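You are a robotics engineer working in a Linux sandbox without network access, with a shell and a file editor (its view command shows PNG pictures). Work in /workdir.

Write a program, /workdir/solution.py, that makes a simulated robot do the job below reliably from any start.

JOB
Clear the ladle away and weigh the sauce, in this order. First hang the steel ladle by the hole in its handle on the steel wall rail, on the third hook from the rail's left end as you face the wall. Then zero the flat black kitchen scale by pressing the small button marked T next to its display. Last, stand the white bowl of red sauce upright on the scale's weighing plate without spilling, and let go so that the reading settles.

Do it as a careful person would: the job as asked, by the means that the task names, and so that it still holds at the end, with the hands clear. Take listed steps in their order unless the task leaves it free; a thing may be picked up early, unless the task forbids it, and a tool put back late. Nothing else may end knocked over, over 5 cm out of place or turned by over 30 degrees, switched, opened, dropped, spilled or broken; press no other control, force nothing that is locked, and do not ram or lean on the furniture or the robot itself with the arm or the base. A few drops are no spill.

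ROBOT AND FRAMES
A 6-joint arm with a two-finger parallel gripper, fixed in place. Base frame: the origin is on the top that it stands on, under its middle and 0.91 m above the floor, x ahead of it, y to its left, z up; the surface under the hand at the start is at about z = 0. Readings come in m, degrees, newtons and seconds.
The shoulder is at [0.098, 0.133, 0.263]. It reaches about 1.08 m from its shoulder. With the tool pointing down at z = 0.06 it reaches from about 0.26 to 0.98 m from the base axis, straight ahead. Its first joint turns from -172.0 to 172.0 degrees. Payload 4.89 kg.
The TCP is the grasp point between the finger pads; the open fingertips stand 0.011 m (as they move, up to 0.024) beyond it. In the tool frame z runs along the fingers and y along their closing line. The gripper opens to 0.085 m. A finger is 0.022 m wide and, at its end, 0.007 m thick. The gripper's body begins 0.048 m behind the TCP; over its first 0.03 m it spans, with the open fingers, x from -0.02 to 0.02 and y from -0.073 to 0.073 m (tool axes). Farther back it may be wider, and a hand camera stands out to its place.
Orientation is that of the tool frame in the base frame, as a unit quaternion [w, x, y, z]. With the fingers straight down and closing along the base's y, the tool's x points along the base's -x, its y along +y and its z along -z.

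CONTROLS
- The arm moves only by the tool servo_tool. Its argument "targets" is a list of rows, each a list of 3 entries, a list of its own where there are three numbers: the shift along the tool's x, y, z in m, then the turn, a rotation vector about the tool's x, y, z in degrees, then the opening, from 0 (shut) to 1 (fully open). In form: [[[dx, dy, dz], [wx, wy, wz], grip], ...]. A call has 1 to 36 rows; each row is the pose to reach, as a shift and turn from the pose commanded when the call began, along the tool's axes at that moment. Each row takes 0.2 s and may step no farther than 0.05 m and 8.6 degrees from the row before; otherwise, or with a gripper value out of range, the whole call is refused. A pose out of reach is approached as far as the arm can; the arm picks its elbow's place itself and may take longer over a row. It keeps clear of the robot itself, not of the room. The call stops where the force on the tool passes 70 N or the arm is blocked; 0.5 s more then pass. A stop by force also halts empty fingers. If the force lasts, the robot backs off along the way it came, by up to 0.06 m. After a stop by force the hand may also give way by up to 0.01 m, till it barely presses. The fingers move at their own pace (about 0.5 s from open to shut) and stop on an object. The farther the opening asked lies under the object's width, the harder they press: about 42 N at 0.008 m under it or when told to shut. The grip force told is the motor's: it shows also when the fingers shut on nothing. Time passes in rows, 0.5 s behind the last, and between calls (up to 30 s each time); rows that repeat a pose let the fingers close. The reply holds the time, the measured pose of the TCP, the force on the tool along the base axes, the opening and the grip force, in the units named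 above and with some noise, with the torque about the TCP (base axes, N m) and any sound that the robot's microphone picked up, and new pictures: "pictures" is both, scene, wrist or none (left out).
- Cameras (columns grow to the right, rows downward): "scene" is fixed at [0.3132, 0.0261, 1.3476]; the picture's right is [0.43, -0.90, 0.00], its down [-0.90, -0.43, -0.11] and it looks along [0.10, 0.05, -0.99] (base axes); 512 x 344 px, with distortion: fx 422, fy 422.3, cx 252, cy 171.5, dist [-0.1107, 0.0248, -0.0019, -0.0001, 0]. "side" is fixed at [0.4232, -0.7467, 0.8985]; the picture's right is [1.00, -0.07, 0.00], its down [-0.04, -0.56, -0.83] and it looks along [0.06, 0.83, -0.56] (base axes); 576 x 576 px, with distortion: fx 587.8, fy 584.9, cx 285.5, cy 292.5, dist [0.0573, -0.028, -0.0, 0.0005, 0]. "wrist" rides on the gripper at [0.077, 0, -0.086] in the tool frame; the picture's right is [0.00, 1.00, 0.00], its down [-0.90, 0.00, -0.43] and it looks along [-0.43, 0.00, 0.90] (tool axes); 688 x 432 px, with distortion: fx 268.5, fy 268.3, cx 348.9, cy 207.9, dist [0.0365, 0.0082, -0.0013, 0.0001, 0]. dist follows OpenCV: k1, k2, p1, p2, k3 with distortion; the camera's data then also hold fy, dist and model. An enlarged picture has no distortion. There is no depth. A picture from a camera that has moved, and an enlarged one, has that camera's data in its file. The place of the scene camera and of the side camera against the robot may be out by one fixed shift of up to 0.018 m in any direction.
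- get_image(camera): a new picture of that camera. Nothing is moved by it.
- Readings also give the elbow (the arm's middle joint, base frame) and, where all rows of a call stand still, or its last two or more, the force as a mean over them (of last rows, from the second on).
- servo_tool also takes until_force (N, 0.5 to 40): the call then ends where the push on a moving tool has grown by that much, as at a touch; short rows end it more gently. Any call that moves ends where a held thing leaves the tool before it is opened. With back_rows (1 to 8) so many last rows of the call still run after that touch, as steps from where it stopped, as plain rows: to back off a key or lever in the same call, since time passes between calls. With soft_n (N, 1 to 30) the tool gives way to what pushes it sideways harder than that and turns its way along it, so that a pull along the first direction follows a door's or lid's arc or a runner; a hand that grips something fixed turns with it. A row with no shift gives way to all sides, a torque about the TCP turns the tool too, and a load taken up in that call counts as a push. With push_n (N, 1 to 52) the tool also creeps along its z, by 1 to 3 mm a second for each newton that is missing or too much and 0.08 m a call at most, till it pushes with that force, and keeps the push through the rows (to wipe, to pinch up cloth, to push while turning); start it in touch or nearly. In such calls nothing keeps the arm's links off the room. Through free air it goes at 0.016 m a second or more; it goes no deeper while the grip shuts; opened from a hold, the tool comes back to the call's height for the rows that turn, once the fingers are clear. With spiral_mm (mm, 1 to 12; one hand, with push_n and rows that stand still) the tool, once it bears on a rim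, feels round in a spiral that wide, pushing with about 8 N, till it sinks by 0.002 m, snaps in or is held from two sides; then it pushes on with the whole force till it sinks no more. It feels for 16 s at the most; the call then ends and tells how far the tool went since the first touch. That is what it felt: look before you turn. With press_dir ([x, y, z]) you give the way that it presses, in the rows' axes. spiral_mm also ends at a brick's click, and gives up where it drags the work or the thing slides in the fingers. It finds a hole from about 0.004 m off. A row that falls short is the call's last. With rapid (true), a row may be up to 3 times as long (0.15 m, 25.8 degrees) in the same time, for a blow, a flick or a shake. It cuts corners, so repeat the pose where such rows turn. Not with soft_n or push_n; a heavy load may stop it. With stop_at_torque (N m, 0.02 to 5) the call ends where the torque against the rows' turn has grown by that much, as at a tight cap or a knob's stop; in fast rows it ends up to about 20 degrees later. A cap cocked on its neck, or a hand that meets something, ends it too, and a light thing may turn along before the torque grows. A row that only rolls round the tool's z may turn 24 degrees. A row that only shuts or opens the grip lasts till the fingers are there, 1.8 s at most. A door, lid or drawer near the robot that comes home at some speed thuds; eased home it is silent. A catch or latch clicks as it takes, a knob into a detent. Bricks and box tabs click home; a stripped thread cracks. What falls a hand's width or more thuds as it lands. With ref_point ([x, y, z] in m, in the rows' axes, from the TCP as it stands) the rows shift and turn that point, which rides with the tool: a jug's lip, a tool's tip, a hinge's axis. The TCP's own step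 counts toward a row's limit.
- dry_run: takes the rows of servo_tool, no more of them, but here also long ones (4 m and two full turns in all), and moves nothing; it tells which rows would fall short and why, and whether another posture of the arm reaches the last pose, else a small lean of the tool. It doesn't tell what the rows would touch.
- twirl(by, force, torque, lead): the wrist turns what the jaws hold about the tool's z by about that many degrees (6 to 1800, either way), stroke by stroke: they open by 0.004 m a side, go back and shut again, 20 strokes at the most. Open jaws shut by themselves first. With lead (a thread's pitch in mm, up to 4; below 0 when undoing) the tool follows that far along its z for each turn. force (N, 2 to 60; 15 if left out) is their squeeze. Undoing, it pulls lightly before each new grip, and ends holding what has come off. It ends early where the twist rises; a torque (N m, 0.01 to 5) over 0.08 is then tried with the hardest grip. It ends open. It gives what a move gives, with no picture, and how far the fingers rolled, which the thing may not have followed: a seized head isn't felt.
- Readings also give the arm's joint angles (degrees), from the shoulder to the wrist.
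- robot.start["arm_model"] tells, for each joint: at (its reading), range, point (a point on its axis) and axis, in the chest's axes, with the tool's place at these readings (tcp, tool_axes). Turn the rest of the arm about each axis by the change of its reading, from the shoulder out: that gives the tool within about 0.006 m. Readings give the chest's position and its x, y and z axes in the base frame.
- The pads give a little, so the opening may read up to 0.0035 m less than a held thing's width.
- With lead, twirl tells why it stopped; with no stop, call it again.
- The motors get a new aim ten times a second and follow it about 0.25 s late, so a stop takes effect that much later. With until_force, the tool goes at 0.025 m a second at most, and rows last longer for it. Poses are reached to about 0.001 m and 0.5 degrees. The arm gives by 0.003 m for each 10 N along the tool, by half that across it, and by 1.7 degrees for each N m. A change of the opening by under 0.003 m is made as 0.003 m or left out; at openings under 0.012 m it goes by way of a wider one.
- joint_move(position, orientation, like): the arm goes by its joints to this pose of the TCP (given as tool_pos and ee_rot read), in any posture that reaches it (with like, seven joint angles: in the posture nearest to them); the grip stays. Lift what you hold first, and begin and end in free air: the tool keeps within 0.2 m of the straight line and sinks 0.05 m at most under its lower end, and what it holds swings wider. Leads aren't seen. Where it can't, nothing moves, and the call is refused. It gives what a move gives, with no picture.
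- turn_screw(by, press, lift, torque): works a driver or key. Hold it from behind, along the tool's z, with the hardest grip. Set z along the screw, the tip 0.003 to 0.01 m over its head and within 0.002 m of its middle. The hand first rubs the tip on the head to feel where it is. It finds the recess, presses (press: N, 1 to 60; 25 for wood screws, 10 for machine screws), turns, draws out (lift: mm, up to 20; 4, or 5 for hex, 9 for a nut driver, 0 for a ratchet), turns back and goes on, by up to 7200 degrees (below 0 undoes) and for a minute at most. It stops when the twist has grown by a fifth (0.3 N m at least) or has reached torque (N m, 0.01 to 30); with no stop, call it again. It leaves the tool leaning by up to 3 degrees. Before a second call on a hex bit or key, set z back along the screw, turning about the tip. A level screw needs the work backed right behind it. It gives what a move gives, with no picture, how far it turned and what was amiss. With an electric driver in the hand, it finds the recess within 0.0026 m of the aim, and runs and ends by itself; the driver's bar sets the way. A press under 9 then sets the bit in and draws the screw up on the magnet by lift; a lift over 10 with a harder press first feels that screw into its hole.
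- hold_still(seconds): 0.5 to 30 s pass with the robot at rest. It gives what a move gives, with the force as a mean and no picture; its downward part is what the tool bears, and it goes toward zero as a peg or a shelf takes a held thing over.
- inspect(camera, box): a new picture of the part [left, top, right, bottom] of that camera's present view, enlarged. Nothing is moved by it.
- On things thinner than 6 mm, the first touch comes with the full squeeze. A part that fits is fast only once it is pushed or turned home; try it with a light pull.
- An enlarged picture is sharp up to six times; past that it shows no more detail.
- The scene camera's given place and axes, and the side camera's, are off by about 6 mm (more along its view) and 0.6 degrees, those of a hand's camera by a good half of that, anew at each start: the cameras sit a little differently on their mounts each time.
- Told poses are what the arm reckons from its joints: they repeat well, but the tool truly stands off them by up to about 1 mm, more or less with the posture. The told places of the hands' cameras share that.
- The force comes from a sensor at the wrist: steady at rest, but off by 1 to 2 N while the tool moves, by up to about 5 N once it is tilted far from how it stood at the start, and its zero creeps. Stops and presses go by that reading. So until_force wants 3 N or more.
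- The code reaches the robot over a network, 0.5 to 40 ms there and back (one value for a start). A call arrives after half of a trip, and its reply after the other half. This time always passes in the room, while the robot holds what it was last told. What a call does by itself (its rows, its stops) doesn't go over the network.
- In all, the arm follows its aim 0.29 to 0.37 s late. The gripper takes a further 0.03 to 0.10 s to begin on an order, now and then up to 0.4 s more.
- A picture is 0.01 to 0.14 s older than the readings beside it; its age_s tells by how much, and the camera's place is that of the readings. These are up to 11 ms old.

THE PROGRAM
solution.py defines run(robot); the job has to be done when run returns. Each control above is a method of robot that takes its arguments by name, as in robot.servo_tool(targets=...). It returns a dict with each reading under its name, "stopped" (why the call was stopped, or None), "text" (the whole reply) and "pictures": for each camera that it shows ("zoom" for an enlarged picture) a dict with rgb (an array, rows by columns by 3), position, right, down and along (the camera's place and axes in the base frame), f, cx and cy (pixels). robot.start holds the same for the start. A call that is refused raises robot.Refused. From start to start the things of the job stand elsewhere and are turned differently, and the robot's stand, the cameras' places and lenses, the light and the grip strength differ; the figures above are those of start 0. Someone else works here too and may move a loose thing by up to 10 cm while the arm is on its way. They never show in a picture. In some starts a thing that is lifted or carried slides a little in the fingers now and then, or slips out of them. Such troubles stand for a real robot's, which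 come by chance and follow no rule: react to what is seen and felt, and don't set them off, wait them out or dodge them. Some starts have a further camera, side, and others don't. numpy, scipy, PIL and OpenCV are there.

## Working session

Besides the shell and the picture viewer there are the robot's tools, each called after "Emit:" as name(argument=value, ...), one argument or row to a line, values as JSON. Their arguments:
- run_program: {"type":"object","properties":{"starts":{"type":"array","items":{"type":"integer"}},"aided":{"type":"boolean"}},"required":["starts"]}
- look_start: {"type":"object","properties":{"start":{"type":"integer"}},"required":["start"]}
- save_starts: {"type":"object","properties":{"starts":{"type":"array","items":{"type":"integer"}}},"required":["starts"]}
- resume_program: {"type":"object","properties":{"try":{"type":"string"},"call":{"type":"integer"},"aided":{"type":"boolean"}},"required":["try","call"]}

Start 0 reads:
time: 0.0
tool_pos: [0.385, 0.0471, 0.6765]
ee_rot: [-0.001, -0.001, 1.0, 0.0]
force: [0.0, 0.0, 0.0]
wrist_torque: [0.0, 0.0, 0.0]
width: 0.0851
gripper_force: 0.0
joint angles: [-15.8, -14.5, 0.0, 66.0, 51.4, 90.0, -15.9]
elbow: [-0.0412, 0.036, 0.6739]
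chest position: [0.0001, -0.0, 0.263]
chest axes: [[1.0, 0.0, 0.0], [0.0, 1.0, 0.0], [0.0, 0.0, 1.0]]
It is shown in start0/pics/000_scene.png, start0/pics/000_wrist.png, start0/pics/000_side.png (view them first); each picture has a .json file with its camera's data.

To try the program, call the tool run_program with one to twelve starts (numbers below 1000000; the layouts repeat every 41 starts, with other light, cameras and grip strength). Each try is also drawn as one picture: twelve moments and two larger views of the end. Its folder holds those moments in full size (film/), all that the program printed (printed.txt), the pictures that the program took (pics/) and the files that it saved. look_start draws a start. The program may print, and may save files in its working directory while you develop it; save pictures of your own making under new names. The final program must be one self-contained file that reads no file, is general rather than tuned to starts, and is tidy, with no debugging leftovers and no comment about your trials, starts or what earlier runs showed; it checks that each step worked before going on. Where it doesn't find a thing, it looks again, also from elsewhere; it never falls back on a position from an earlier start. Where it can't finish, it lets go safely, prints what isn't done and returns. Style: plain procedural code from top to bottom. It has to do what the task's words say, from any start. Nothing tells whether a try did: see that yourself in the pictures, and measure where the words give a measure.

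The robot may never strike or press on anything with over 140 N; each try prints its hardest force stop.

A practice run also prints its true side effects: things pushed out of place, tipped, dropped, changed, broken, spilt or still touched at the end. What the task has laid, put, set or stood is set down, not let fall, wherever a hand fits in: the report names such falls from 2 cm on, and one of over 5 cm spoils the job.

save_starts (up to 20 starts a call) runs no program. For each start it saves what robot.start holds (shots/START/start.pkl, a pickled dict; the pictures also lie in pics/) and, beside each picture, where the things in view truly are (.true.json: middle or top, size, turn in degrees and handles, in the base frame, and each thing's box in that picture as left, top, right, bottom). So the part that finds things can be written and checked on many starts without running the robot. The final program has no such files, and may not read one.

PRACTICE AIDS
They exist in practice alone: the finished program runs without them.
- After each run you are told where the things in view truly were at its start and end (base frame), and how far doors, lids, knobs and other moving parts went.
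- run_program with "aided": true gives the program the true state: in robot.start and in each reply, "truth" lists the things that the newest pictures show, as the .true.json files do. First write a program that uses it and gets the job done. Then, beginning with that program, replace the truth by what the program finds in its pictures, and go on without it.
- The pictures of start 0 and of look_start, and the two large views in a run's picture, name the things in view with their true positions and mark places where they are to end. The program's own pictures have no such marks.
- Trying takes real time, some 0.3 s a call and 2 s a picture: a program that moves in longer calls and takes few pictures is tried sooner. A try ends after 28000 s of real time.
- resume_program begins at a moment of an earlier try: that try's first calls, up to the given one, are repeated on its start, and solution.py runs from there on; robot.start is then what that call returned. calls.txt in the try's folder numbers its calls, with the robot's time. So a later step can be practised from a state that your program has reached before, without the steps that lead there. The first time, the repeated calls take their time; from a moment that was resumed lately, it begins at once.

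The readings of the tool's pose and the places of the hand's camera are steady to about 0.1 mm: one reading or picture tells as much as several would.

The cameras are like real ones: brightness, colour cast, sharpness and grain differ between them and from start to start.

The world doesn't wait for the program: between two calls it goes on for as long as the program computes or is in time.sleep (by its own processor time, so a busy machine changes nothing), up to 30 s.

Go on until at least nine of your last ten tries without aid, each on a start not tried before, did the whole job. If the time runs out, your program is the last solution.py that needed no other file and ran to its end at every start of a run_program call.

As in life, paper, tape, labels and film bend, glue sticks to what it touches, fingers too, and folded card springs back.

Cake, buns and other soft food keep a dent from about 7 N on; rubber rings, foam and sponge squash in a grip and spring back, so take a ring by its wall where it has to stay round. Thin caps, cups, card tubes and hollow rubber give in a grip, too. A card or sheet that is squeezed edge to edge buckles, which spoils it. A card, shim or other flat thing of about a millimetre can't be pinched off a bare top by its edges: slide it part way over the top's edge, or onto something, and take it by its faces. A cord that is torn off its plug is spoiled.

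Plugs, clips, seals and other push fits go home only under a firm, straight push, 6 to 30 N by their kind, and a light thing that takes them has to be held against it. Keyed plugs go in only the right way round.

```bash
cd /workdir; ls -laR . | head -50; cat start0/pics/*.json; nproc; free -g; python3 -c "import numpy, scipy, cv2, PIL; print(numpy.__version__, scipy.__version__, cv2.__version__, PIL.__version__)"; pip list 2>/dev/null
```

```text
.:
total 16
drwxr-xr-x  4 agent agent 4096 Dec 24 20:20 .
drwxr-xr-x 22 root  root  4096 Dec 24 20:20 ..
drwxr-xr-x  2 agent agent 4096 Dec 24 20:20 pics
drwxr-xr-x  3 agent agent 4096 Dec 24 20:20 start0

./pics:
total 8
drwxr-xr-x 2 agent agent 4096 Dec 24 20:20 .
drwxr-xr-x 4 agent agent 4096 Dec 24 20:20 ..

./start0:
total 12
drwxr-xr-x 3 agent agent 4096 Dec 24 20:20 .
drwxr-xr-x 4 agent agent 4096 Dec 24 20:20 ..
drwxr-xr-x 2 agent agent 4096 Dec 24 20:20 pics

./start0/pics:
total 1084
drwxr-xr-x 2 agent agent   4096 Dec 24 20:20 .
drwxr-xr-x 3 agent agent   4096 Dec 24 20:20 ..
-rw-r--r-- 1 agent agent    278 Jan  1  1970 000_scene.json
-rw-r--r-- 1 agent agent 254535 Jan  1  1970 000_scene.png
-rw-r--r-- 1 agent agent    274 Jan  1  1970 000_side.json
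-rw-r--r-- 1 agent agent 443056 Jan  1  1970 000_side.png
-rw-r--r-- 1 agent agent    272 Jan  1  1970 000_wrist.json
-rw-r--r-- 1 agent agent 381308 Jan  1  1970 000_wrist.png
{"position": [0.3132, 0.0261, 1.3476], "right": [0.4278, -0.9039, 0.0], "down": [-0.8982, -0.4251, -0.1117], "along": [0.1009, 0.0478, -0.9937], "f": 422.0, "cx": 252.0, "cy": 171.5, "fy": 422.3, "dist": [-0.1107, 0.0248, -0.0019, -0.0001, 0], "model": "radial", "age_s": 0.032}{"position": [0.4232, -0.7467, 0.8985], "right": [0.9974, -0.0714, 0.0], "down": [-0.0399, -0.5573, -0.8293], "along": [0.0592, 0.8272, -0.5588], "f": 587.8, "cx": 285.5, "cy": 292.5, "fy": 584.9, "dist": [0.0573, -0.028, -0.0, 0.0005, 0], "model": "radial", "age_s": 0.042}{"position": [0.3078, 0.0481, 0.7629], "right": [-0.001, 1.0, 0.0002], "down": [0.9031, 0.0008, 0.4294], "along": [0.4294, 0.0006, -0.9031], "f": 268.5, "cx": 348.9, "cy": 207.9, "fy": 268.3, "dist": [0.0365, 0.0082, -0.0013, 0.0001, 0], "model": "radial", "age_s": 0.042}2
               total        used        free      shared  buff/cache   available
Mem:               3           0           3           0           0           3
Swap:              0           0           0
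2.3.5 1.16.1 4.12.0 12.3.0
```

View /workdir/start0/pics/000_scene.png

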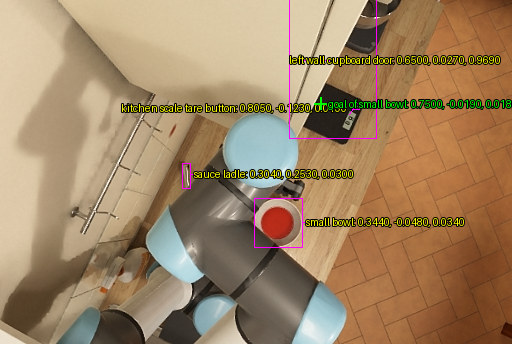

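View /workdir/start0/pics/000_wrist.png

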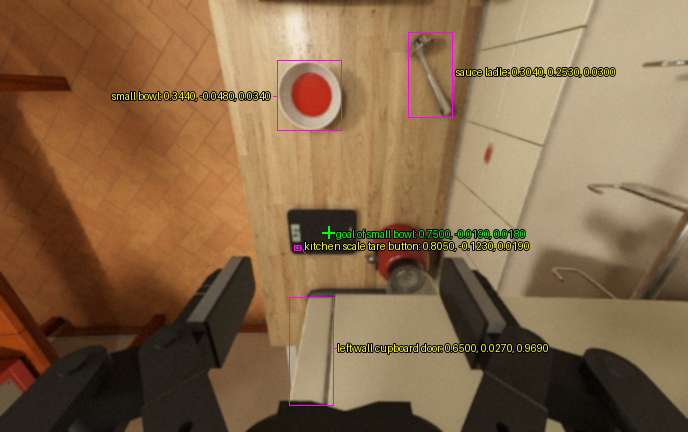

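View /workdir/start0/pics/000_side.png

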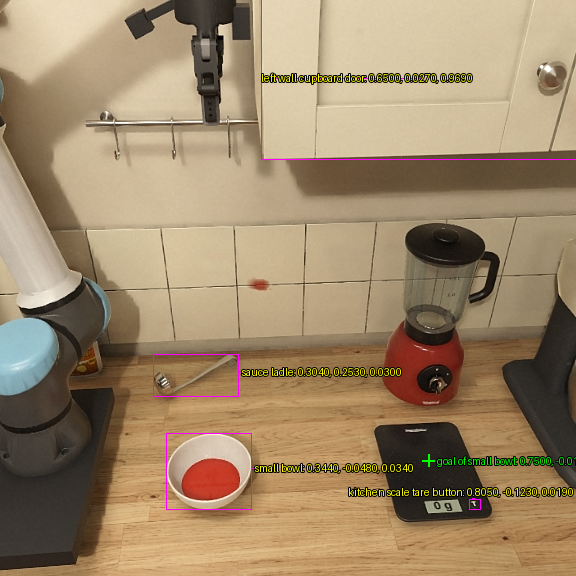

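Emit:
save_starts(
  starts=[0,1,2,3,4,5,6,7,8,9,10,11,12,13,14,15,16,17,18,19],
)

```text
shots/0: start.pkl, pics/000_scene.true.json, pics/000_wrist.true.json, pics/000_side.true.json
shots/1: start.pkl, pics/000_scene.true.json, pics/000_wrist.true.json, pics/000_side.true.json
shots/2: start.pkl, pics/000_scene.true.json, pics/000_wrist.true.json, pics/000_side.true.json
shots/3: start.pkl, pics/000_scene.true.json, pics/000_wrist.true.json, pics/000_side.true.json
shots/4: start.pkl, pics/000_scene.true.json, pics/000_wrist.true.json, pics/000_side.true.json
shots/5: start.pkl, pics/000_scene.true.json, pics/000_wrist.true.json, pics/000_side.true.json
shots/6: start.pkl, pics/000_scene.true.json, pics/000_wrist.true.json, pics/000_side.true.json
shots/7: start.pkl, pics/000_scene.true.json, pics/000_wrist.true.json, pics/000_side.true.json
shots/8: start.pkl, pics/000_scene.true.json, pics/000_wrist.true.json, pics/000_side.true.json
shots/9: start.pkl, pics/000_scene.true.json, pics/000_wrist.true.json, pics/000_side.true.json
shots/10: start.pkl, pics/000_scene.true.json, pics/000_wrist.true.json, pics/000_side.true.json
shots/11: start.pkl, pics/000_scene.true.json, pics/000_wrist.true.json, pics/000_side.true.json
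shots/12: start.pkl, pics/000_scene.true.json, pics/000_wrist.true.json, pics/000_side.true.json
shots/13: start.pkl, pics/000_scene.true.json, pics/000_wrist.true.json, pics/000_side.true.json
shots/14: start.pkl, pics/000_scene.true.json, pics/000_wrist.true.json, pics/000_side.true.json
shots/15: start.pkl, pics/000_scene.true.json, pics/000_wrist.true.json, pics/000_side.true.json
shots/16: start.pkl, pics/000_scene.true.json, pics/000_wrist.true.json, pics/000_side.true.json
shots/17: start.pkl, pics/000_scene.true.json, pics/000_wrist.true.json, pics/000_side.true.json
shots/18: start.pkl, pics/000_scene.true.json, pics/000_wrist.true.json, pics/000_side.true.json
shots/19: start.pkl, pics/000_scene.true.json, pics/000_wrist.true.json, pics/000_side.true.json
```

Emit:
look_start(
  start=1,
)

```text
time: 0.0
tool_pos: [0.2996, 0.2467, 0.6592]
ee_rot: [0.0, 0.001, 1.0, 0.0]
force: [0.0, 0.0, 0.0]
wrist_torque: [0.0, 0.0, 0.0]
width: 0.0851
gripper_force: 0.1
joint angles: [22.9, -14.1, 0.0, 68.9, 54.8, 90.0, 23.0]
elbow: [-0.0379, -0.0341, 0.675]
chest position: [0.0002, -0.0001, 0.2631]
chest axes: [[1.0, 0.0, 0.0], [0.0, 1.0, 0.0], [0.0, 0.0, 1.0]]
pictures: runs/002_start1/pics/000_scene.png, runs/002_start1/pics/000_wrist.png, runs/002_start1/pics/000_side.png
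```

```bash
cd /workdir; for f in shots/0/pics/*.true.json; do echo $f; cat $f; echo; done; python3 -c "
import pickle
d=pickle.load(open('shots/0/start.pkl','rb'))
for k,v in d.items():
    if k=='pictures':
        for c,p in v.items():
            print(c,{a:(b if a!='rgb' else b.shape) for a,b in p.items()})
    else: print(k,v)
"
```

```text
shots/0/pics/000_scene.true.json
{"time_s": 0.0, "things": [{"name": "sauce ladle", "centre": [0.304, 0.253, 0.03], "size": [0.201, 0.056, 0.059], "yaw": -149.0, "tilt": 0, "foot_top_z": [0.0, 0.059], "handles": [[0.338, 0.272, 0.019]], "box": [182, 163, 190, 188]}, {"name": "third utensil rail hook", "top": [0.4, 0.289, 0.515], "size": [0.008, 0.015], "yaw": 0.0}, {"name": "kitchen scale tare button", "centre": [0.805, -0.123, 0.019], "handles": [[0.805, -0.123, 0.021]], "moves": "slides", "axis": [0.0, 0.0, -1.0], "now": -0.0, "shut_open": [0.0, 0.002], "box": [353, 103, 359, 109]}, {"name": "small bowl", "centre": [0.344, -0.048, 0.034], "size": [0.15, 0.148, 0.068], "yaw": 156.0, "tilt": 0, "foot_top_z": [0.0, 0.068], "box": [254, 198, 302, 247]}, {"name": "kitchen scale pan", "top": [0.75, -0.019, 0.018], "size": [0.146, 0.14], "yaw": 0.0}, {"name": "left wall cupboard door", "centre": [0.65, 0.027, 0.969], "handles": [[0.814, -0.006, 0.72]], "moves": "turns", "axis": [0.0, 0.0, -1.0], "pivot": [0.452, 0.018, 0.97], "now": 0.0, "shut_open": [0.0, 108.0], "box": [289, -12, 376, 138]}]}
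shots/0/pics/000_side.true.json
{"time_s": 0.0, "things": [{"name": "sauce ladle", "centre": [0.304, 0.253, 0.03], "size": [0.201, 0.056, 0.059], "yaw": -149.0, "tilt": 0, "foot_top_z": [0.0, 0.059], "handles": [[0.338, 0.272, 0.019]], "box": [153, 354, 238, 396]}, {"name": "third utensil rail hook", "top": [0.4, 0.289, 0.515], "size": [0.008, 0.015], "yaw": 0.0}, {"name": "kitchen scale tare button", "centre": [0.805, -0.123, 0.019], "handles": [[0.805, -0.123, 0.021]], "moves": "slides", "axis": [0.0, 0.0, -1.0], "now": -0.0, "shut_open": [0.0, 0.002], "box": [469, 499, 480, 509]}, {"name": "small bowl", "centre": [0.344, -0.048, 0.034], "size": [0.15, 0.148, 0.068], "yaw": 156.0, "tilt": 0, "foot_top_z": [0.0, 0.068], "box": [166, 433, 251, 509]}, {"name": "kitchen scale pan", "top": [0.75, -0.019, 0.018], "size": [0.146, 0.14], "yaw": 0.0}, {"name": "left wall cupboard door", "centre": [0.65, 0.027, 0.969], "handles": [[0.814, -0.006, 0.72]], "moves": "turns", "axis": [0.0, 0.0, -1.0], "pivot": [0.452, 0.018, 0.97], "now": 0.0, "shut_open": [0.0, 108.0], "box": [261, -4, 583, 159]}]}
shots/0/pics/000_wrist.true.json
{"time_s": 0.0, "things": [{"name": "sauce ladle", "centre": [0.304, 0.253, 0.03], "size": [0.201, 0.056, 0.059], "yaw": -149.0, "tilt": 0, "foot_top_z": [0.0, 0.059], "handles": [[0.338, 0.272, 0.019]], "box": [408, 32, 452, 117]}, {"name": "third utensil rail hook", "top": [0.4, 0.289, 0.515], "size": [0.008, 0.015], "yaw": 0.0}, {"name": "kitchen scale tare button", "centre": [0.805, -0.123, 0.019], "handles": [[0.805, -0.123, 0.021]], "moves": "slides", "axis": [0.0, 0.0, -1.0], "now": -0.0, "shut_open": [0.0, 0.002], "box": [294, 245, 300, 250]}, {"name": "small bowl", "centre": [0.344, -0.048, 0.034], "size": [0.15, 0.148, 0.068], "yaw": 156.0, "tilt":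 0, "foot_top_z": [0.0, 0.068], "box": [277, 60, 341, 130]}, {"name": "kitchen scale pan", "top": [0.75, -0.019, 0.018], "size": [0.146, 0.14], "yaw": 0.0}, {"name": "left wall cupboard door", "centre": [0.65, 0.027, 0.969], "handles": [[0.814, -0.006, 0.72]], "moves": "turns", "axis": [0.0, 0.0, -1.0], "pivot": [0.452, 0.018, 0.97], "now": 0.0, "shut_open": [0.0, 108.0], "box": [289, 297, 333, 405]}]}
stopped None
text time: 0.0
tool_pos: [0.385, 0.0471, 0.6765]
ee_rot: [-0.001, -0.001, 1.0, 0.0]
force: [0.0, 0.0, 0.0]
wrist_torque: [0.0, 0.0, 0.0]
width: 0.0851
gripper_force: 0.0
joint angles: [-15.8, -14.5, 0.0, 66.0, 51.4, 90.0, -15.9]
elbow: [-0.0412, 0.036, 0.6739]
chest position: [0.0001, -0.0, 0.263]
chest axes: [[1.0, 0.0, 0.0], [0.0, 1.0, 0.0], [0.0, 0.0, 1.0]]
time 0.0
tool_pos [0.385, 0.0471, 0.6765]
ee_rot [-0.001, -0.001, 1.0, 0.0]
force [0.0, 0.0, 0.0]
wrist_torque [0.0, 0.0, 0.0]
width 0.0851
gripper_force 0.0
joint angles [-15.8, -14.5, 0.0, 66.0, 51.4, 90.0, -15.9]
elbow [-0.0412, 0.036, 0.6739]
chest position [0.0001, -0.0, 0.263]
chest axes [[1.0, 0.0, 0.0], [0.0, 1.0, 0.0], [0.0, 0.0, 1.0]]
scene {'position': array([0.3132, 0.0261, 1.3476]), 'right': array([ 0.4278, -0.9039,  0.    ]), 'down': array([-0.8982, -0.4251, -0.1117]), 'along': array([ 0.1009,  0.0478, -0.9937]), 'f': 422.0, 'cx': 252.0, 'cy': 171.5, 'fy': 422.3, 'dist': array([-1.107e-01,  2.480e-02, -1.900e-03, -1.000e-04,  0.000e+00]), 'model': 'radial', 'age_s': 0.032, 'rgb': (344, 512, 3)}
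wrist {'position': array([0.3078, 0.0481, 0.7629]), 'right': array([-1.e-03,  1.e+00,  2.e-04]), 'down': array([9.031e-01, 8.000e-04, 4.294e-01]), 'along': array([ 4.294e-01,  6.000e-04, -9.031e-01]), 'f': 268.5, 'cx': 348.9, 'cy': 207.9, 'fy': 268.3, 'dist': array([ 0.0365,  0.0082, -0.0013,  0.0001,  0.    ]), 'model': 'radial', 'age_s': 0.042, 'rgb': (432, 688, 3)}
side {'position': array([ 0.4232, -0.7467,  0.8985]), 'right': array([ 0.9974, -0.0714,  0.    ]), 'down': array([-0.0399, -0.5573, -0.8293]), 'along': array([ 0.0592,  0.8272, -0.5588]), 'f': 587.8, 'cx': 285.5, 'cy': 292.5, 'fy': 584.9, 'dist': array([ 0.0573, -0.028 , -0.    ,  0.0005,  0.    ]), 'model': 'radial', 'age_s': 0.042, 'rgb': (576, 576, 3)}
arm_model {'at': [-15.82, -14.52, 0.0, 66.0, 51.4, 90.03, -15.9], 'range': [[-170.0, 170.0], [-95.0, 112.0], [0.0, 0.0], [2.0, 164.0], [-66.0, 273.0], [-170.0, 170.0], [-175.0, 175.0]], 'point': [[0.06, 0.0, 0.0], [0.0976, 0.1328, 0.0], [0.0976, 0.1328, 0.0], [-0.0406, 0.0358, 0.4115], [0.2544, -0.0478, 0.6556], [0.289, 0.0744, 0.6556], [0.3851, 0.0471, 0.5555]], 'axis': [[0.0, 0.0, 1.0], [0.2726, 0.9621, 0.0], [0.0, 0.0, 0.0], [0.2726, 0.9621, 0.0], [-0.2726, -0.9621, 0.0], [-0.9621, 0.2726, 0.0013], [-0.0014, -0.0002, -1.0]], 'slides': [False, False, False, False, False, False, False], 'tcp': [0.3849, 0.0471, 0.4135], 'tool_axes': [[-1.0, -0.0014, 0.0014], [-0.0014, 1.0, -0.0002], [-0.0014, -0.0002, -1.0]]}
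```

Emit:
save_starts(
  starts=[20,21,22,23,24,25,26,27,28,29],
)

```text
shots/20: start.pkl, pics/000_scene.true.json, pics/000_wrist.true.json, pics/000_side.true.json
shots/21: start.pkl, pics/000_scene.true.json, pics/000_wrist.true.json, pics/000_side.true.json
shots/22: start.pkl, pics/000_scene.true.json, pics/000_wrist.true.json, pics/000_side.true.json
shots/23: start.pkl, pics/000_scene.true.json, pics/000_wrist.true.json, pics/000_side.true.json
shots/24: start.pkl, pics/000_scene.true.json, pics/000_wrist.true.json, pics/000_side.true.json
shots/25: start.pkl, pics/000_scene.true.json, pics/000_wrist.true.json, pics/000_side.true.json
shots/26: start.pkl, pics/000_scene.true.json, pics/000_wrist.true.json, pics/000_side.true.json
shots/27: start.pkl, pics/000_scene.true.json, pics/000_wrist.true.json, pics/000_side.true.json
shots/28: start.pkl, pics/000_scene.true.json, pics/000_wrist.true.json, pics/000_side.true.json
shots/29: start.pkl, pics/000_scene.true.json, pics/000_wrist.true.json, pics/000_side.true.json
```

```bash
cd /workdir; mkdir -p dev; cat > dev/summ.py <<'E'
import pickle,json,glob,numpy as np
from PIL import Image, ImageDraw
for s in range(30):
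    d=pickle.load(open(f'shots/{s}/start.pkl','rb'))
    T={}
    for f in glob.glob(f'shots/{s}/pics/*.true.json'):
        for t in json.load(open(f))['things']: T[t['name']]=t
    print(s,d['tool_pos'],d['ee_rot'],d['joint angles'], list(d['pictures']))
    for n,t in T.items():
        print('    ',n,{k:v for k,v in t.items() if k not in('name','box','moves','axis','now','shut_open','tilt')})
E
python3 dev/summ.py | head -100
cat > dev/mont.py <<'E'
import pickle,sys,numpy as np
from PIL import Image, ImageDraw
cam=sys.argv[1]; a,b=int(sys.argv[2]),int(sys.argv[3]); cols=int(sys.argv[4])
ims=[]
for s in range(a,b):
    d=pickle.load(open(f'shots/{s}/start.pkl','rb'))
    im=Image.fromarray(d['pictures'][cam]['rgb']); ImageDraw.Draw(im).text((5,5),str(s),fill=(255,255,0)); ims.append(im)
w=max(i.width for i in ims);h=max(i.height for i in ims)
M=Image.new('RGB',(w*cols,h*((len(ims)+cols-1)//cols)))
for i,im in enumerate(ims): M.paste(im,((i%cols)*w,(i//cols)*h))
M.save(f'dev/m_{cam}.png')
E
python3 dev/mont.py side 0 12 4; python3 dev/mont.py wrist 0 12 3; python3 dev/mont.py scene 0 12 4
```

```text
0 [0.385, 0.0471, 0.6765] [-0.001, -0.001, 1.0, 0.0] [-15.8, -14.5, 0.0, 66.0, 51.4, 90.0, -15.9] ['scene', 'wrist', 'side']
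     sauce ladle {'centre': [0.304, 0.253, 0.03], 'size': [0.201, 0.056, 0.059], 'yaw': -149.0, 'foot_top_z': [0.0, 0.059], 'handles': [[0.338, 0.272, 0.019]]}
     third utensil rail hook {'top': [0.4, 0.289, 0.515], 'size': [0.008, 0.015], 'yaw': 0.0}
     kitchen scale tare button {'centre': [0.805, -0.123, 0.019], 'handles': [[0.805, -0.123, 0.021]]}
     small bowl {'centre': [0.344, -0.048, 0.034], 'size': [0.15, 0.148, 0.068], 'yaw': 156.0, 'foot_top_z': [0.0, 0.068]}
     kitchen scale pan {'top': [0.75, -0.019, 0.018], 'size': [0.146, 0.14], 'yaw': 0.0}
     left wall cupboard door {'centre': [0.65, 0.027, 0.969], 'handles': [[0.814, -0.006, 0.72]], 'pivot': [0.452, 0.018, 0.97]}
1 [0.2996, 0.2467, 0.6592] [0.0, 0.001, 1.0, 0.0] [22.9, -14.1, 0.0, 68.9, 54.8, 90.0, 23.0] ['scene', 'wrist', 'side']
     sauce ladle {'centre': [0.563, 0.084, 0.03], 'size': [0.201, 0.056, 0.059], 'yaw': -114.0, 'foot_top_z': [0.0, 0.059], 'handles': [[0.58, 0.119, 0.019]]}
     third utensil rail hook {'top': [0.4, 0.289, 0.515], 'size': [0.008, 0.015], 'yaw': 0.0}
     kitchen scale tare button {'centre': [0.934, -0.186, 0.019], 'handles': [[0.934, -0.186, 0.021]]}
     small bowl {'centre': [0.59, -0.198, 0.034], 'size': [0.15, 0.148, 0.068], 'yaw': -76.0, 'foot_top_z': [0.0, 0.068]}
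     kitchen scale pan {'top': [0.879, -0.082, 0.018], 'size': [0.146, 0.14], 'yaw': 0.0}
2 [0.3692, -0.12, 0.6475] [0.0, 0.0, 1.0, 0.0] [-45.1, -16.6, 0.0, 72.6, 56.0, 90.0, -45.1] ['scene', 'wrist', 'side']
     sauce ladle {'centre': [0.488, 0.091, 0.03], 'size': [0.201, 0.056, 0.059], 'yaw': 75.0, 'foot_top_z': [0.0, 0.059], 'handles': [[0.477, 0.054, 0.019]]}
     third utensil rail hook {'top': [0.4, 0.239, 0.515], 'size': [0.008, 0.015], 'yaw': 0.0}
     kitchen scale tare button {'centre': [0.805, -0.175, 0.019], 'handles': [[0.805, -0.175, 0.021]]}
     small bowl {'centre': [0.519, -0.126, 0.034], 'size': [0.15, 0.148, 0.068], 'yaw': 159.0, 'foot_top_z': [0.0, 0.068]}
     kitchen scale pan {'top': [0.75, -0.071, 0.018], 'size': [0.146, 0.14], 'yaw': 0.0}
     left wall cupboard door {'centre': [0.65, -0.023, 0.969], 'handles': [[0.814, -0.056, 0.72]], 'pivot': [0.452, -0.032, 0.97]}
3 [0.3575, 0.1517, 0.6056] [0.001, 0.0, 1.0, 0.0] [3.3, -19.4, 0.0, 81.4, 62.1, 90.0, 3.3] ['scene', 'wrist', 'side']
     sauce ladle {'centre': [0.53, 0.181, 0.03], 'size': [0.201, 0.056, 0.059], 'yaw': 93.0, 'foot_top_z': [0.0, 0.059], 'handles': [[0.531, 0.142, 0.019]]}
     third utensil rail hook {'top': [0.4, 0.289, 0.515], 'size': [0.008, 0.015], 'yaw': 0.0}
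     kitchen scale tare button {'centre': [0.773, -0.186, 0.019], 'handles': [[0.773, -0.186, 0.021]]}
     small bowl {'centre': [0.418, -0.18, 0.034], 'size': [0.15, 0.148, 0.068], 'yaw': -74.0, 'foot_top_z': [0.0, 0.068]}
     kitchen scale pan {'top': [0.718, -0.082, 0.018], 'size': [0.146, 0.14], 'yaw': 0.0}
4 [0.3633, -0.2922, 0.5857] [0.0, 0.0, 1.0, 0.0] [-62.5, -8.8, 0.0, 77.2, 68.4, 90.0, -62.5] ['scene', 'wrist', 'side']
     sauce ladle {'centre': [0.535, 0.143, 0.03], 'size': [0.201, 0.056, 0.059], 'yaw': -113.0, 'foot_top_z': [0.0, 0.059], 'handles': [[0.551, 0.178, 0.019]]}
     third utensil rail hook {'top': [0.4, 0.289, 0.515], 'size': [0.008, 0.015], 'yaw': 0.0}
     kitchen scale tare button {'centre': [0.759, -0.186, 0.019], 'handles': [[0.759, -0.186, 0.021]]}
     small bowl {'centre': [0.453, -0.173, 0.034], 'size': [0.15, 0.148, 0.068], 'yaw': 19.0, 'foot_top_z': [0.0, 0.068]}
     kitchen scale pan {'top': [0.704, -0.082, 0.018], 'size': [0.146, 0.14], 'yaw': 0.0}
5 [0.4489, -0.0334, 0.5333] [0.001, 0.0, 1.0, -0.001] [-24.9, -15.3, 0.0, 90.2, 75.0, 90.1, -24.9] ['scene', 'wrist', 'side']
     sauce ladle {'centre': [0.45, 0.108, 0.03], 'size': [0.201, 0.056, 0.059], 'yaw': 75.0, 'foot_top_z': [0.0, 0.059], 'handles': [[0.439, 0.071, 0.019]]}
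     third utensil rail hook {'top': [0.35, 0.339, 0.515], 'size': [0.008, 0.015], 'yaw': 0.0}
     kitchen scale tare button {'centre': [0.874, -0.136, 0.019], 'handles': [[0.874, -0.136, 0.021]]}
     small bowl {'centre': [0.456, -0.11, 0.034], 'size': [0.15, 0.148, 0.068], 'yaw': 166.0, 'foot_top_z': [0.0, 0.068]}
     kitchen scale pan {'top': [0.819, -0.032, 0.018], 'size': [0.146, 0.14], 'yaw': 0.0}
6 [0.4652, -0.0901, 0.5853] [0.0, 0.001, 1.0, 0.0] [-31.4, -9.7, 0.0, 77.9, 68.3, 90.0, -31.3] ['scene', 'wrist', 'side']
     sauce ladle {'centre': [0.358, 0.165, 0.03], 'size': [0.201, 0.056, 0.059], 'yaw': -138.0, 'foot_top_z': [0.0, 0.059], 'handles': [[0.387, 0.19, 0.019]]}
     third utensil rail hook {'top': [0.4, 0.339, 0.515], 'size': [0.008, 0.015], 'yaw': 0.0}
     kitchen scale tare button {'centre': [0.764, -0.136, 0.019], 'handles': [[0.764, -0.136, 0.021]]}
     small bowl {'centre': [0.331, -0.134, 0.034], 'size': [0.15, 0.148, 0.068], 'yaw': -12.0, 'foot_top_z': [0.0, 0.068]}
     kitchen scale pan {'top': [0.709, -0.032, 0.018], 'size': [0.146, 0.14], 'yaw': 0.0}
7 [0.3341, -0.1976, 0.5845] [0.0, 0.0, 1.0, 0.0] [-59.2, -20.1, 0.0, 85.3, 65.2, 90.0, -59.1] ['scene', 'wrist', 'side']
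     sauce ladle {'centre': [0.403, 0.157, 0.03], 'size': [0.201, 0.056, 0.059], 'yaw': 86.0, 'foot_top_z': [0.0, 0.059], 'handles': [[0.399, 0.119, 0.019]]}
     third utensil rail hook {'top': [0.4, 0.289, 0.515], 'size': [0.008, 0.015], 'yaw': 0.0}
     kitchen scale tare button {'centre': [0.839, -0.186, 0.019], 'handles': [[0.839, -0.186, 0.021]]}
     small bowl {'centre': [0.362, -0.138, 0.034], 'size': [0.15, 0.148, 0.068], 'yaw': 163.0, 'foot_top_z': [0.0, 0.068]}
     kitchen scale pan {'top': [0.784, -0.082, 0.018], 'size': [0.146, 0.14], 'yaw': 0.0}
8 [0.3578, 0.1508, 0.6102] [0.001, 0.0, 1.0, 0.0] [3.2, -19.1, 0.0, 80.5, 61.5, 90.0, 3.2] ['scene', 'wrist', 'side']
     sauce ladle {'centre': [0.441, 0.212, 0.03], 'size': [0.201, 0.056, 0.059], 'yaw': -158.0, 'foot_top_z': [0.0, 0.059], 'handles': [[0.477, 0.226, 0.019]]}
     third utensil rail hook {'top': [0.4, 0.289, 0.515], 'size': [0.008, 0.015], 'yaw': 0.0}
     kitchen scale tare button {'centre': [0.862, -0.186, 0.019], 'handles': [[0.862, -0.186, 0.021]]}
     small bowl {'centre': [0.443, -0.151, 0.034], 'size': [0.15, 0.148, 0.068], 'yaw': 71.0, 'foot_top_z': [0.0, 0.068]}
     kitchen scale pan {'top': [0.807, -0.082, 0.018], 'size': [0.146, 0.14], 'yaw': 0.0}
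9 [0.3878, 0.013, 0.6053] [0.0, 0.0, 1.0, 0.0] [-21.8, -20.1, 0.0, 81.9, 61.8, 90.0, -21.8] ['scene', 'wrist', 'side']
     sauce ladle {'centre': [0.426, 0.146, 0.03], 'size': [0.201, 0.056, 0.059], 'yaw': -139.0, 'foot_top_z': [0.0, 0.059], 'handles': [[0.456, 0.171, 0.019]]}
     third utensil rail hook {'top': [0.4, 0.289, 0.515], 'size': [0.008, 0.015], 'yaw': 0.0}
     kitchen scale tare button {'centre': [0.868, -0.186, 0.019], 'handles': [[0.868, -0.186, 0.021]]}
     small bowl {'centre': [0.571, -0.067, 0.034], 'size': [0.15, 0.148, 0.068], 'yaw': 166.0, 'foot_top_z': [0.0, 0.068]}
     kitchen scale pan {'top': [0.813, -0.082, 0.018], 'size': [0.146, 0.14], 'yaw': 0.0}
     left wall cupboard door {'centre': [0.65, 0.027, 0.969], 'handles': [[0.814, -0.006, 0.72]], 'pivot': [0.452, 0.018, 0.97]}
10 [0.2783, 0.2699, 0.6391] [0.001, 0.0, 1.0, 0.0] [28.3, -15.3, 0.0, 73.2, 58.0, 90.0, 28.3] ['scene', 'wrist', 'side']
     sauce ladle {'centre': [0.311, 0.24, 0.03], 'size': [0.201, 0.056, 0.059], 'yaw': -76.0, 'foot_top_z': [0.0, 0.059], 'handles': [[0.303, 0.278, 0.019]]}
     third utensil rail hook {'top': [0.4, 0.339, 0.515], 'size': [0.008, 0.015], 'yaw': 0.0}
     kitchen scale tare button {'centre': [0.805, -0.059, 0.019], 'handles': [[0.805, -0.059, 0.021]]}
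     small bowl {'centre': [0.44, -0.011, 0.034], 'size': [0.15, 0.148, 0.068], 'yaw': -126.0, 'foot_top_z': [0.0, 0.068]}
     kitchen scale pan {'top': [0.75, 0.045, 0.018], 'size': [0.146, 0.14], 'yaw': 0.0}
11 [0.3623, 0.1375, 0.6754] [0.0, -0.001, 1.0, -0.001] [0.7, -14.2, 0.0, 66.0, 51.9, 90.1, 0.6] ['scene', 'wrist', 'side']
     sauce ladle {'centre': [0.47, 0.12, 0.03], 'size': [0.201, 0.056, 0.059], 'yaw': 36.0, 'foot_top_z': [0.0, 0.059], 'handles': [[0.438, 0.098, 0.019]]}
     third utensil rail hook {'top': [0.4, 0.339, 0.515], 'size': [0.008, 0.015], 'yaw': 0.0}
     kitchen scale tare button {'centre': [0.734, -0.136, 0.019], 'handles': [[0.734, -0.136, 0.021]]}
     small bowl {'centre': [0.429, -0.132, 0.034], 'size': [0.15, 0.148, 0.068], 'yaw': 123.0, 'foot_top_z': [0.0, 0.068]}
     kitchen scale pan {'top': [0.679, -0.032, 0.018], 'size': [0.146, 0.14], 'yaw': 0.0}
     left wall cupboard door {'centre': [0.65, 0.077, 0.969], 'handles': [[0.814, 0.044, 0.72]], 'pivot': [0.452, 0.068, 0.97]}
12 [0.3882, -0.0094, 0.6245] [0.0, 0.0, 1.0, 0.0] [-25.7, -18.7, 0.0, 77.9, 59.1, 90.0, -25.8] ['scene', 'wrist', 'side']
     sauce ladle {'centre': [0.251, 0.077, 0.03], 'size': [0.201, 0.056, 0.059], 'yaw': -73.0, 'foot_top_z': [0.0, 0.059], 'handles': [[0.241, 0.114, 0.019]]}
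     third utensil rail hook {'top': [0.4, 0.389, 0.515], 'size': [0.008, 0.015], 'yaw': 0.0}
     kitchen scale tare button {'centre': [0.741, -0.086, 0.019], 'handles': [[0.741, -0.086, 0.021]]}
     small bowl {'centre': [0.44, 0.06, 0.034], 'size': [0.15, 0.148, 0.068], 'yaw': -26.0, 'foot_top_z': [0.0, 0.068]}
     kitchen scale pan {'top': [0.686, 0.018, 0.018], 'size': [0.146, 0.14], 'yaw': 0.0}
13 [0.384, -0.0569, 0.65] [0.0, 0.0, 1.0, 0.0] [-34.0, -16.8, 0.0, 72.2, 55.5, 90.0, -34.1] ['scene', 'wrist', 'side']
     sauce ladle {'centre': [0.422, -0.035, 0.03], 'size': [0.201, 0.056, 0.059], 'yaw': -66.0, 'foot_top_z': [0.0, 0.059], 'handles': [[0.407, 0.001, 0.019]]}
     third utensil rail hook {'top': [0.4, 0.289, 0.515], 'size': [0.008, 0.015], 'yaw': 0.0}
     kitchen scale tare button {'centre': [0.85, -0.186, 0.019], 'handles': [[0.85, -0.186, 0.021]]}
     small bowl {'centre': [0.606, -0.108, 0.034], 'size': [0.15, 0.148, 0.068], 'yaw': -96.0, 'foot_top_z': [0.0, 0.068]}
     kitchen scale pan {'top': [0.795, -0.082, 0.018], 'size': [0.146, 0.14], 'yaw': 0.0}
     left wall cupboard door {'centre': [0.65, 0.027, 0.969], 'handles': [[0.814, -0.006, 0.72]], 'pivot': [0.452, 0.018, 0.97]}
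14 [0.362, -0.1403, 0.6651] [0.0, 0.001, 1.0, 0.0] [-48.7, -15.0, 0.0, 68.5, 53.4, 90.0, -48.6] ['scene', 'wrist', 'side']
     sauce ladle {'centre': [0.427, 0.088, 0.03], 'size': [0.201, 0.056, 0.059], 'yaw': 128.0, 'foot_top_z': [0.0, 0.059], 'handles': [[0.45, 0.057, 0.019]]}
     third utensil rail hook {'top': [0.4, 0.289, 0.515], 'size': [0.008, 0.015], 'yaw': 0.0}
     kitchen scale tare button {'centre': [0.746, -0.186, 0.019], 'handles': [[0.746, -0.186, 0.021]]}
     small bowl {'centre': [0.436, -0.131, 0.034], 'size': [0.15, 0.148, 0.068], 'yaw': 83.0, 'foot_top_z': [0.0, 0.068]}
     kitchen scale pan {'top': [0.691, -0.082, 0.018], 'size': [0.146, 0.14], 'yaw': 0.0}
15 [0.4732, -0.1217, 0.6059] [0.0, 0.0, 1.0, 0.0] [-34.5, -6.4, 0.0, 71.9, 65.5, 90.0, -34.5] ['scene', 'wrist', 'side']
     sauce ladle {'centre': [0.402, 0.107, 0.03], 'size': [0.201, 0.056, 0.059], 'yaw': 32.0, 'foot_top_z': [0.0, 0.059], 'handles': [[0.369, 0.088, 0.019]]}
     third utensil rail hook {'top': [0.4, 0.289, 0.515], 'size': [0.008, 0.015], 'yaw': 0.0}
     kitchen scale tare button {'centre': [0.91, -0.186, 0.019], 'handles': [[0.91, -0.186, 0.021]]}
     small bowl {'centre': [0.509, -0.106, 0.034], 'size': [0.15, 0.148, 0.068], 'yaw': -131.0, 'foot_top_z': [0.0, 0.068]}
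```

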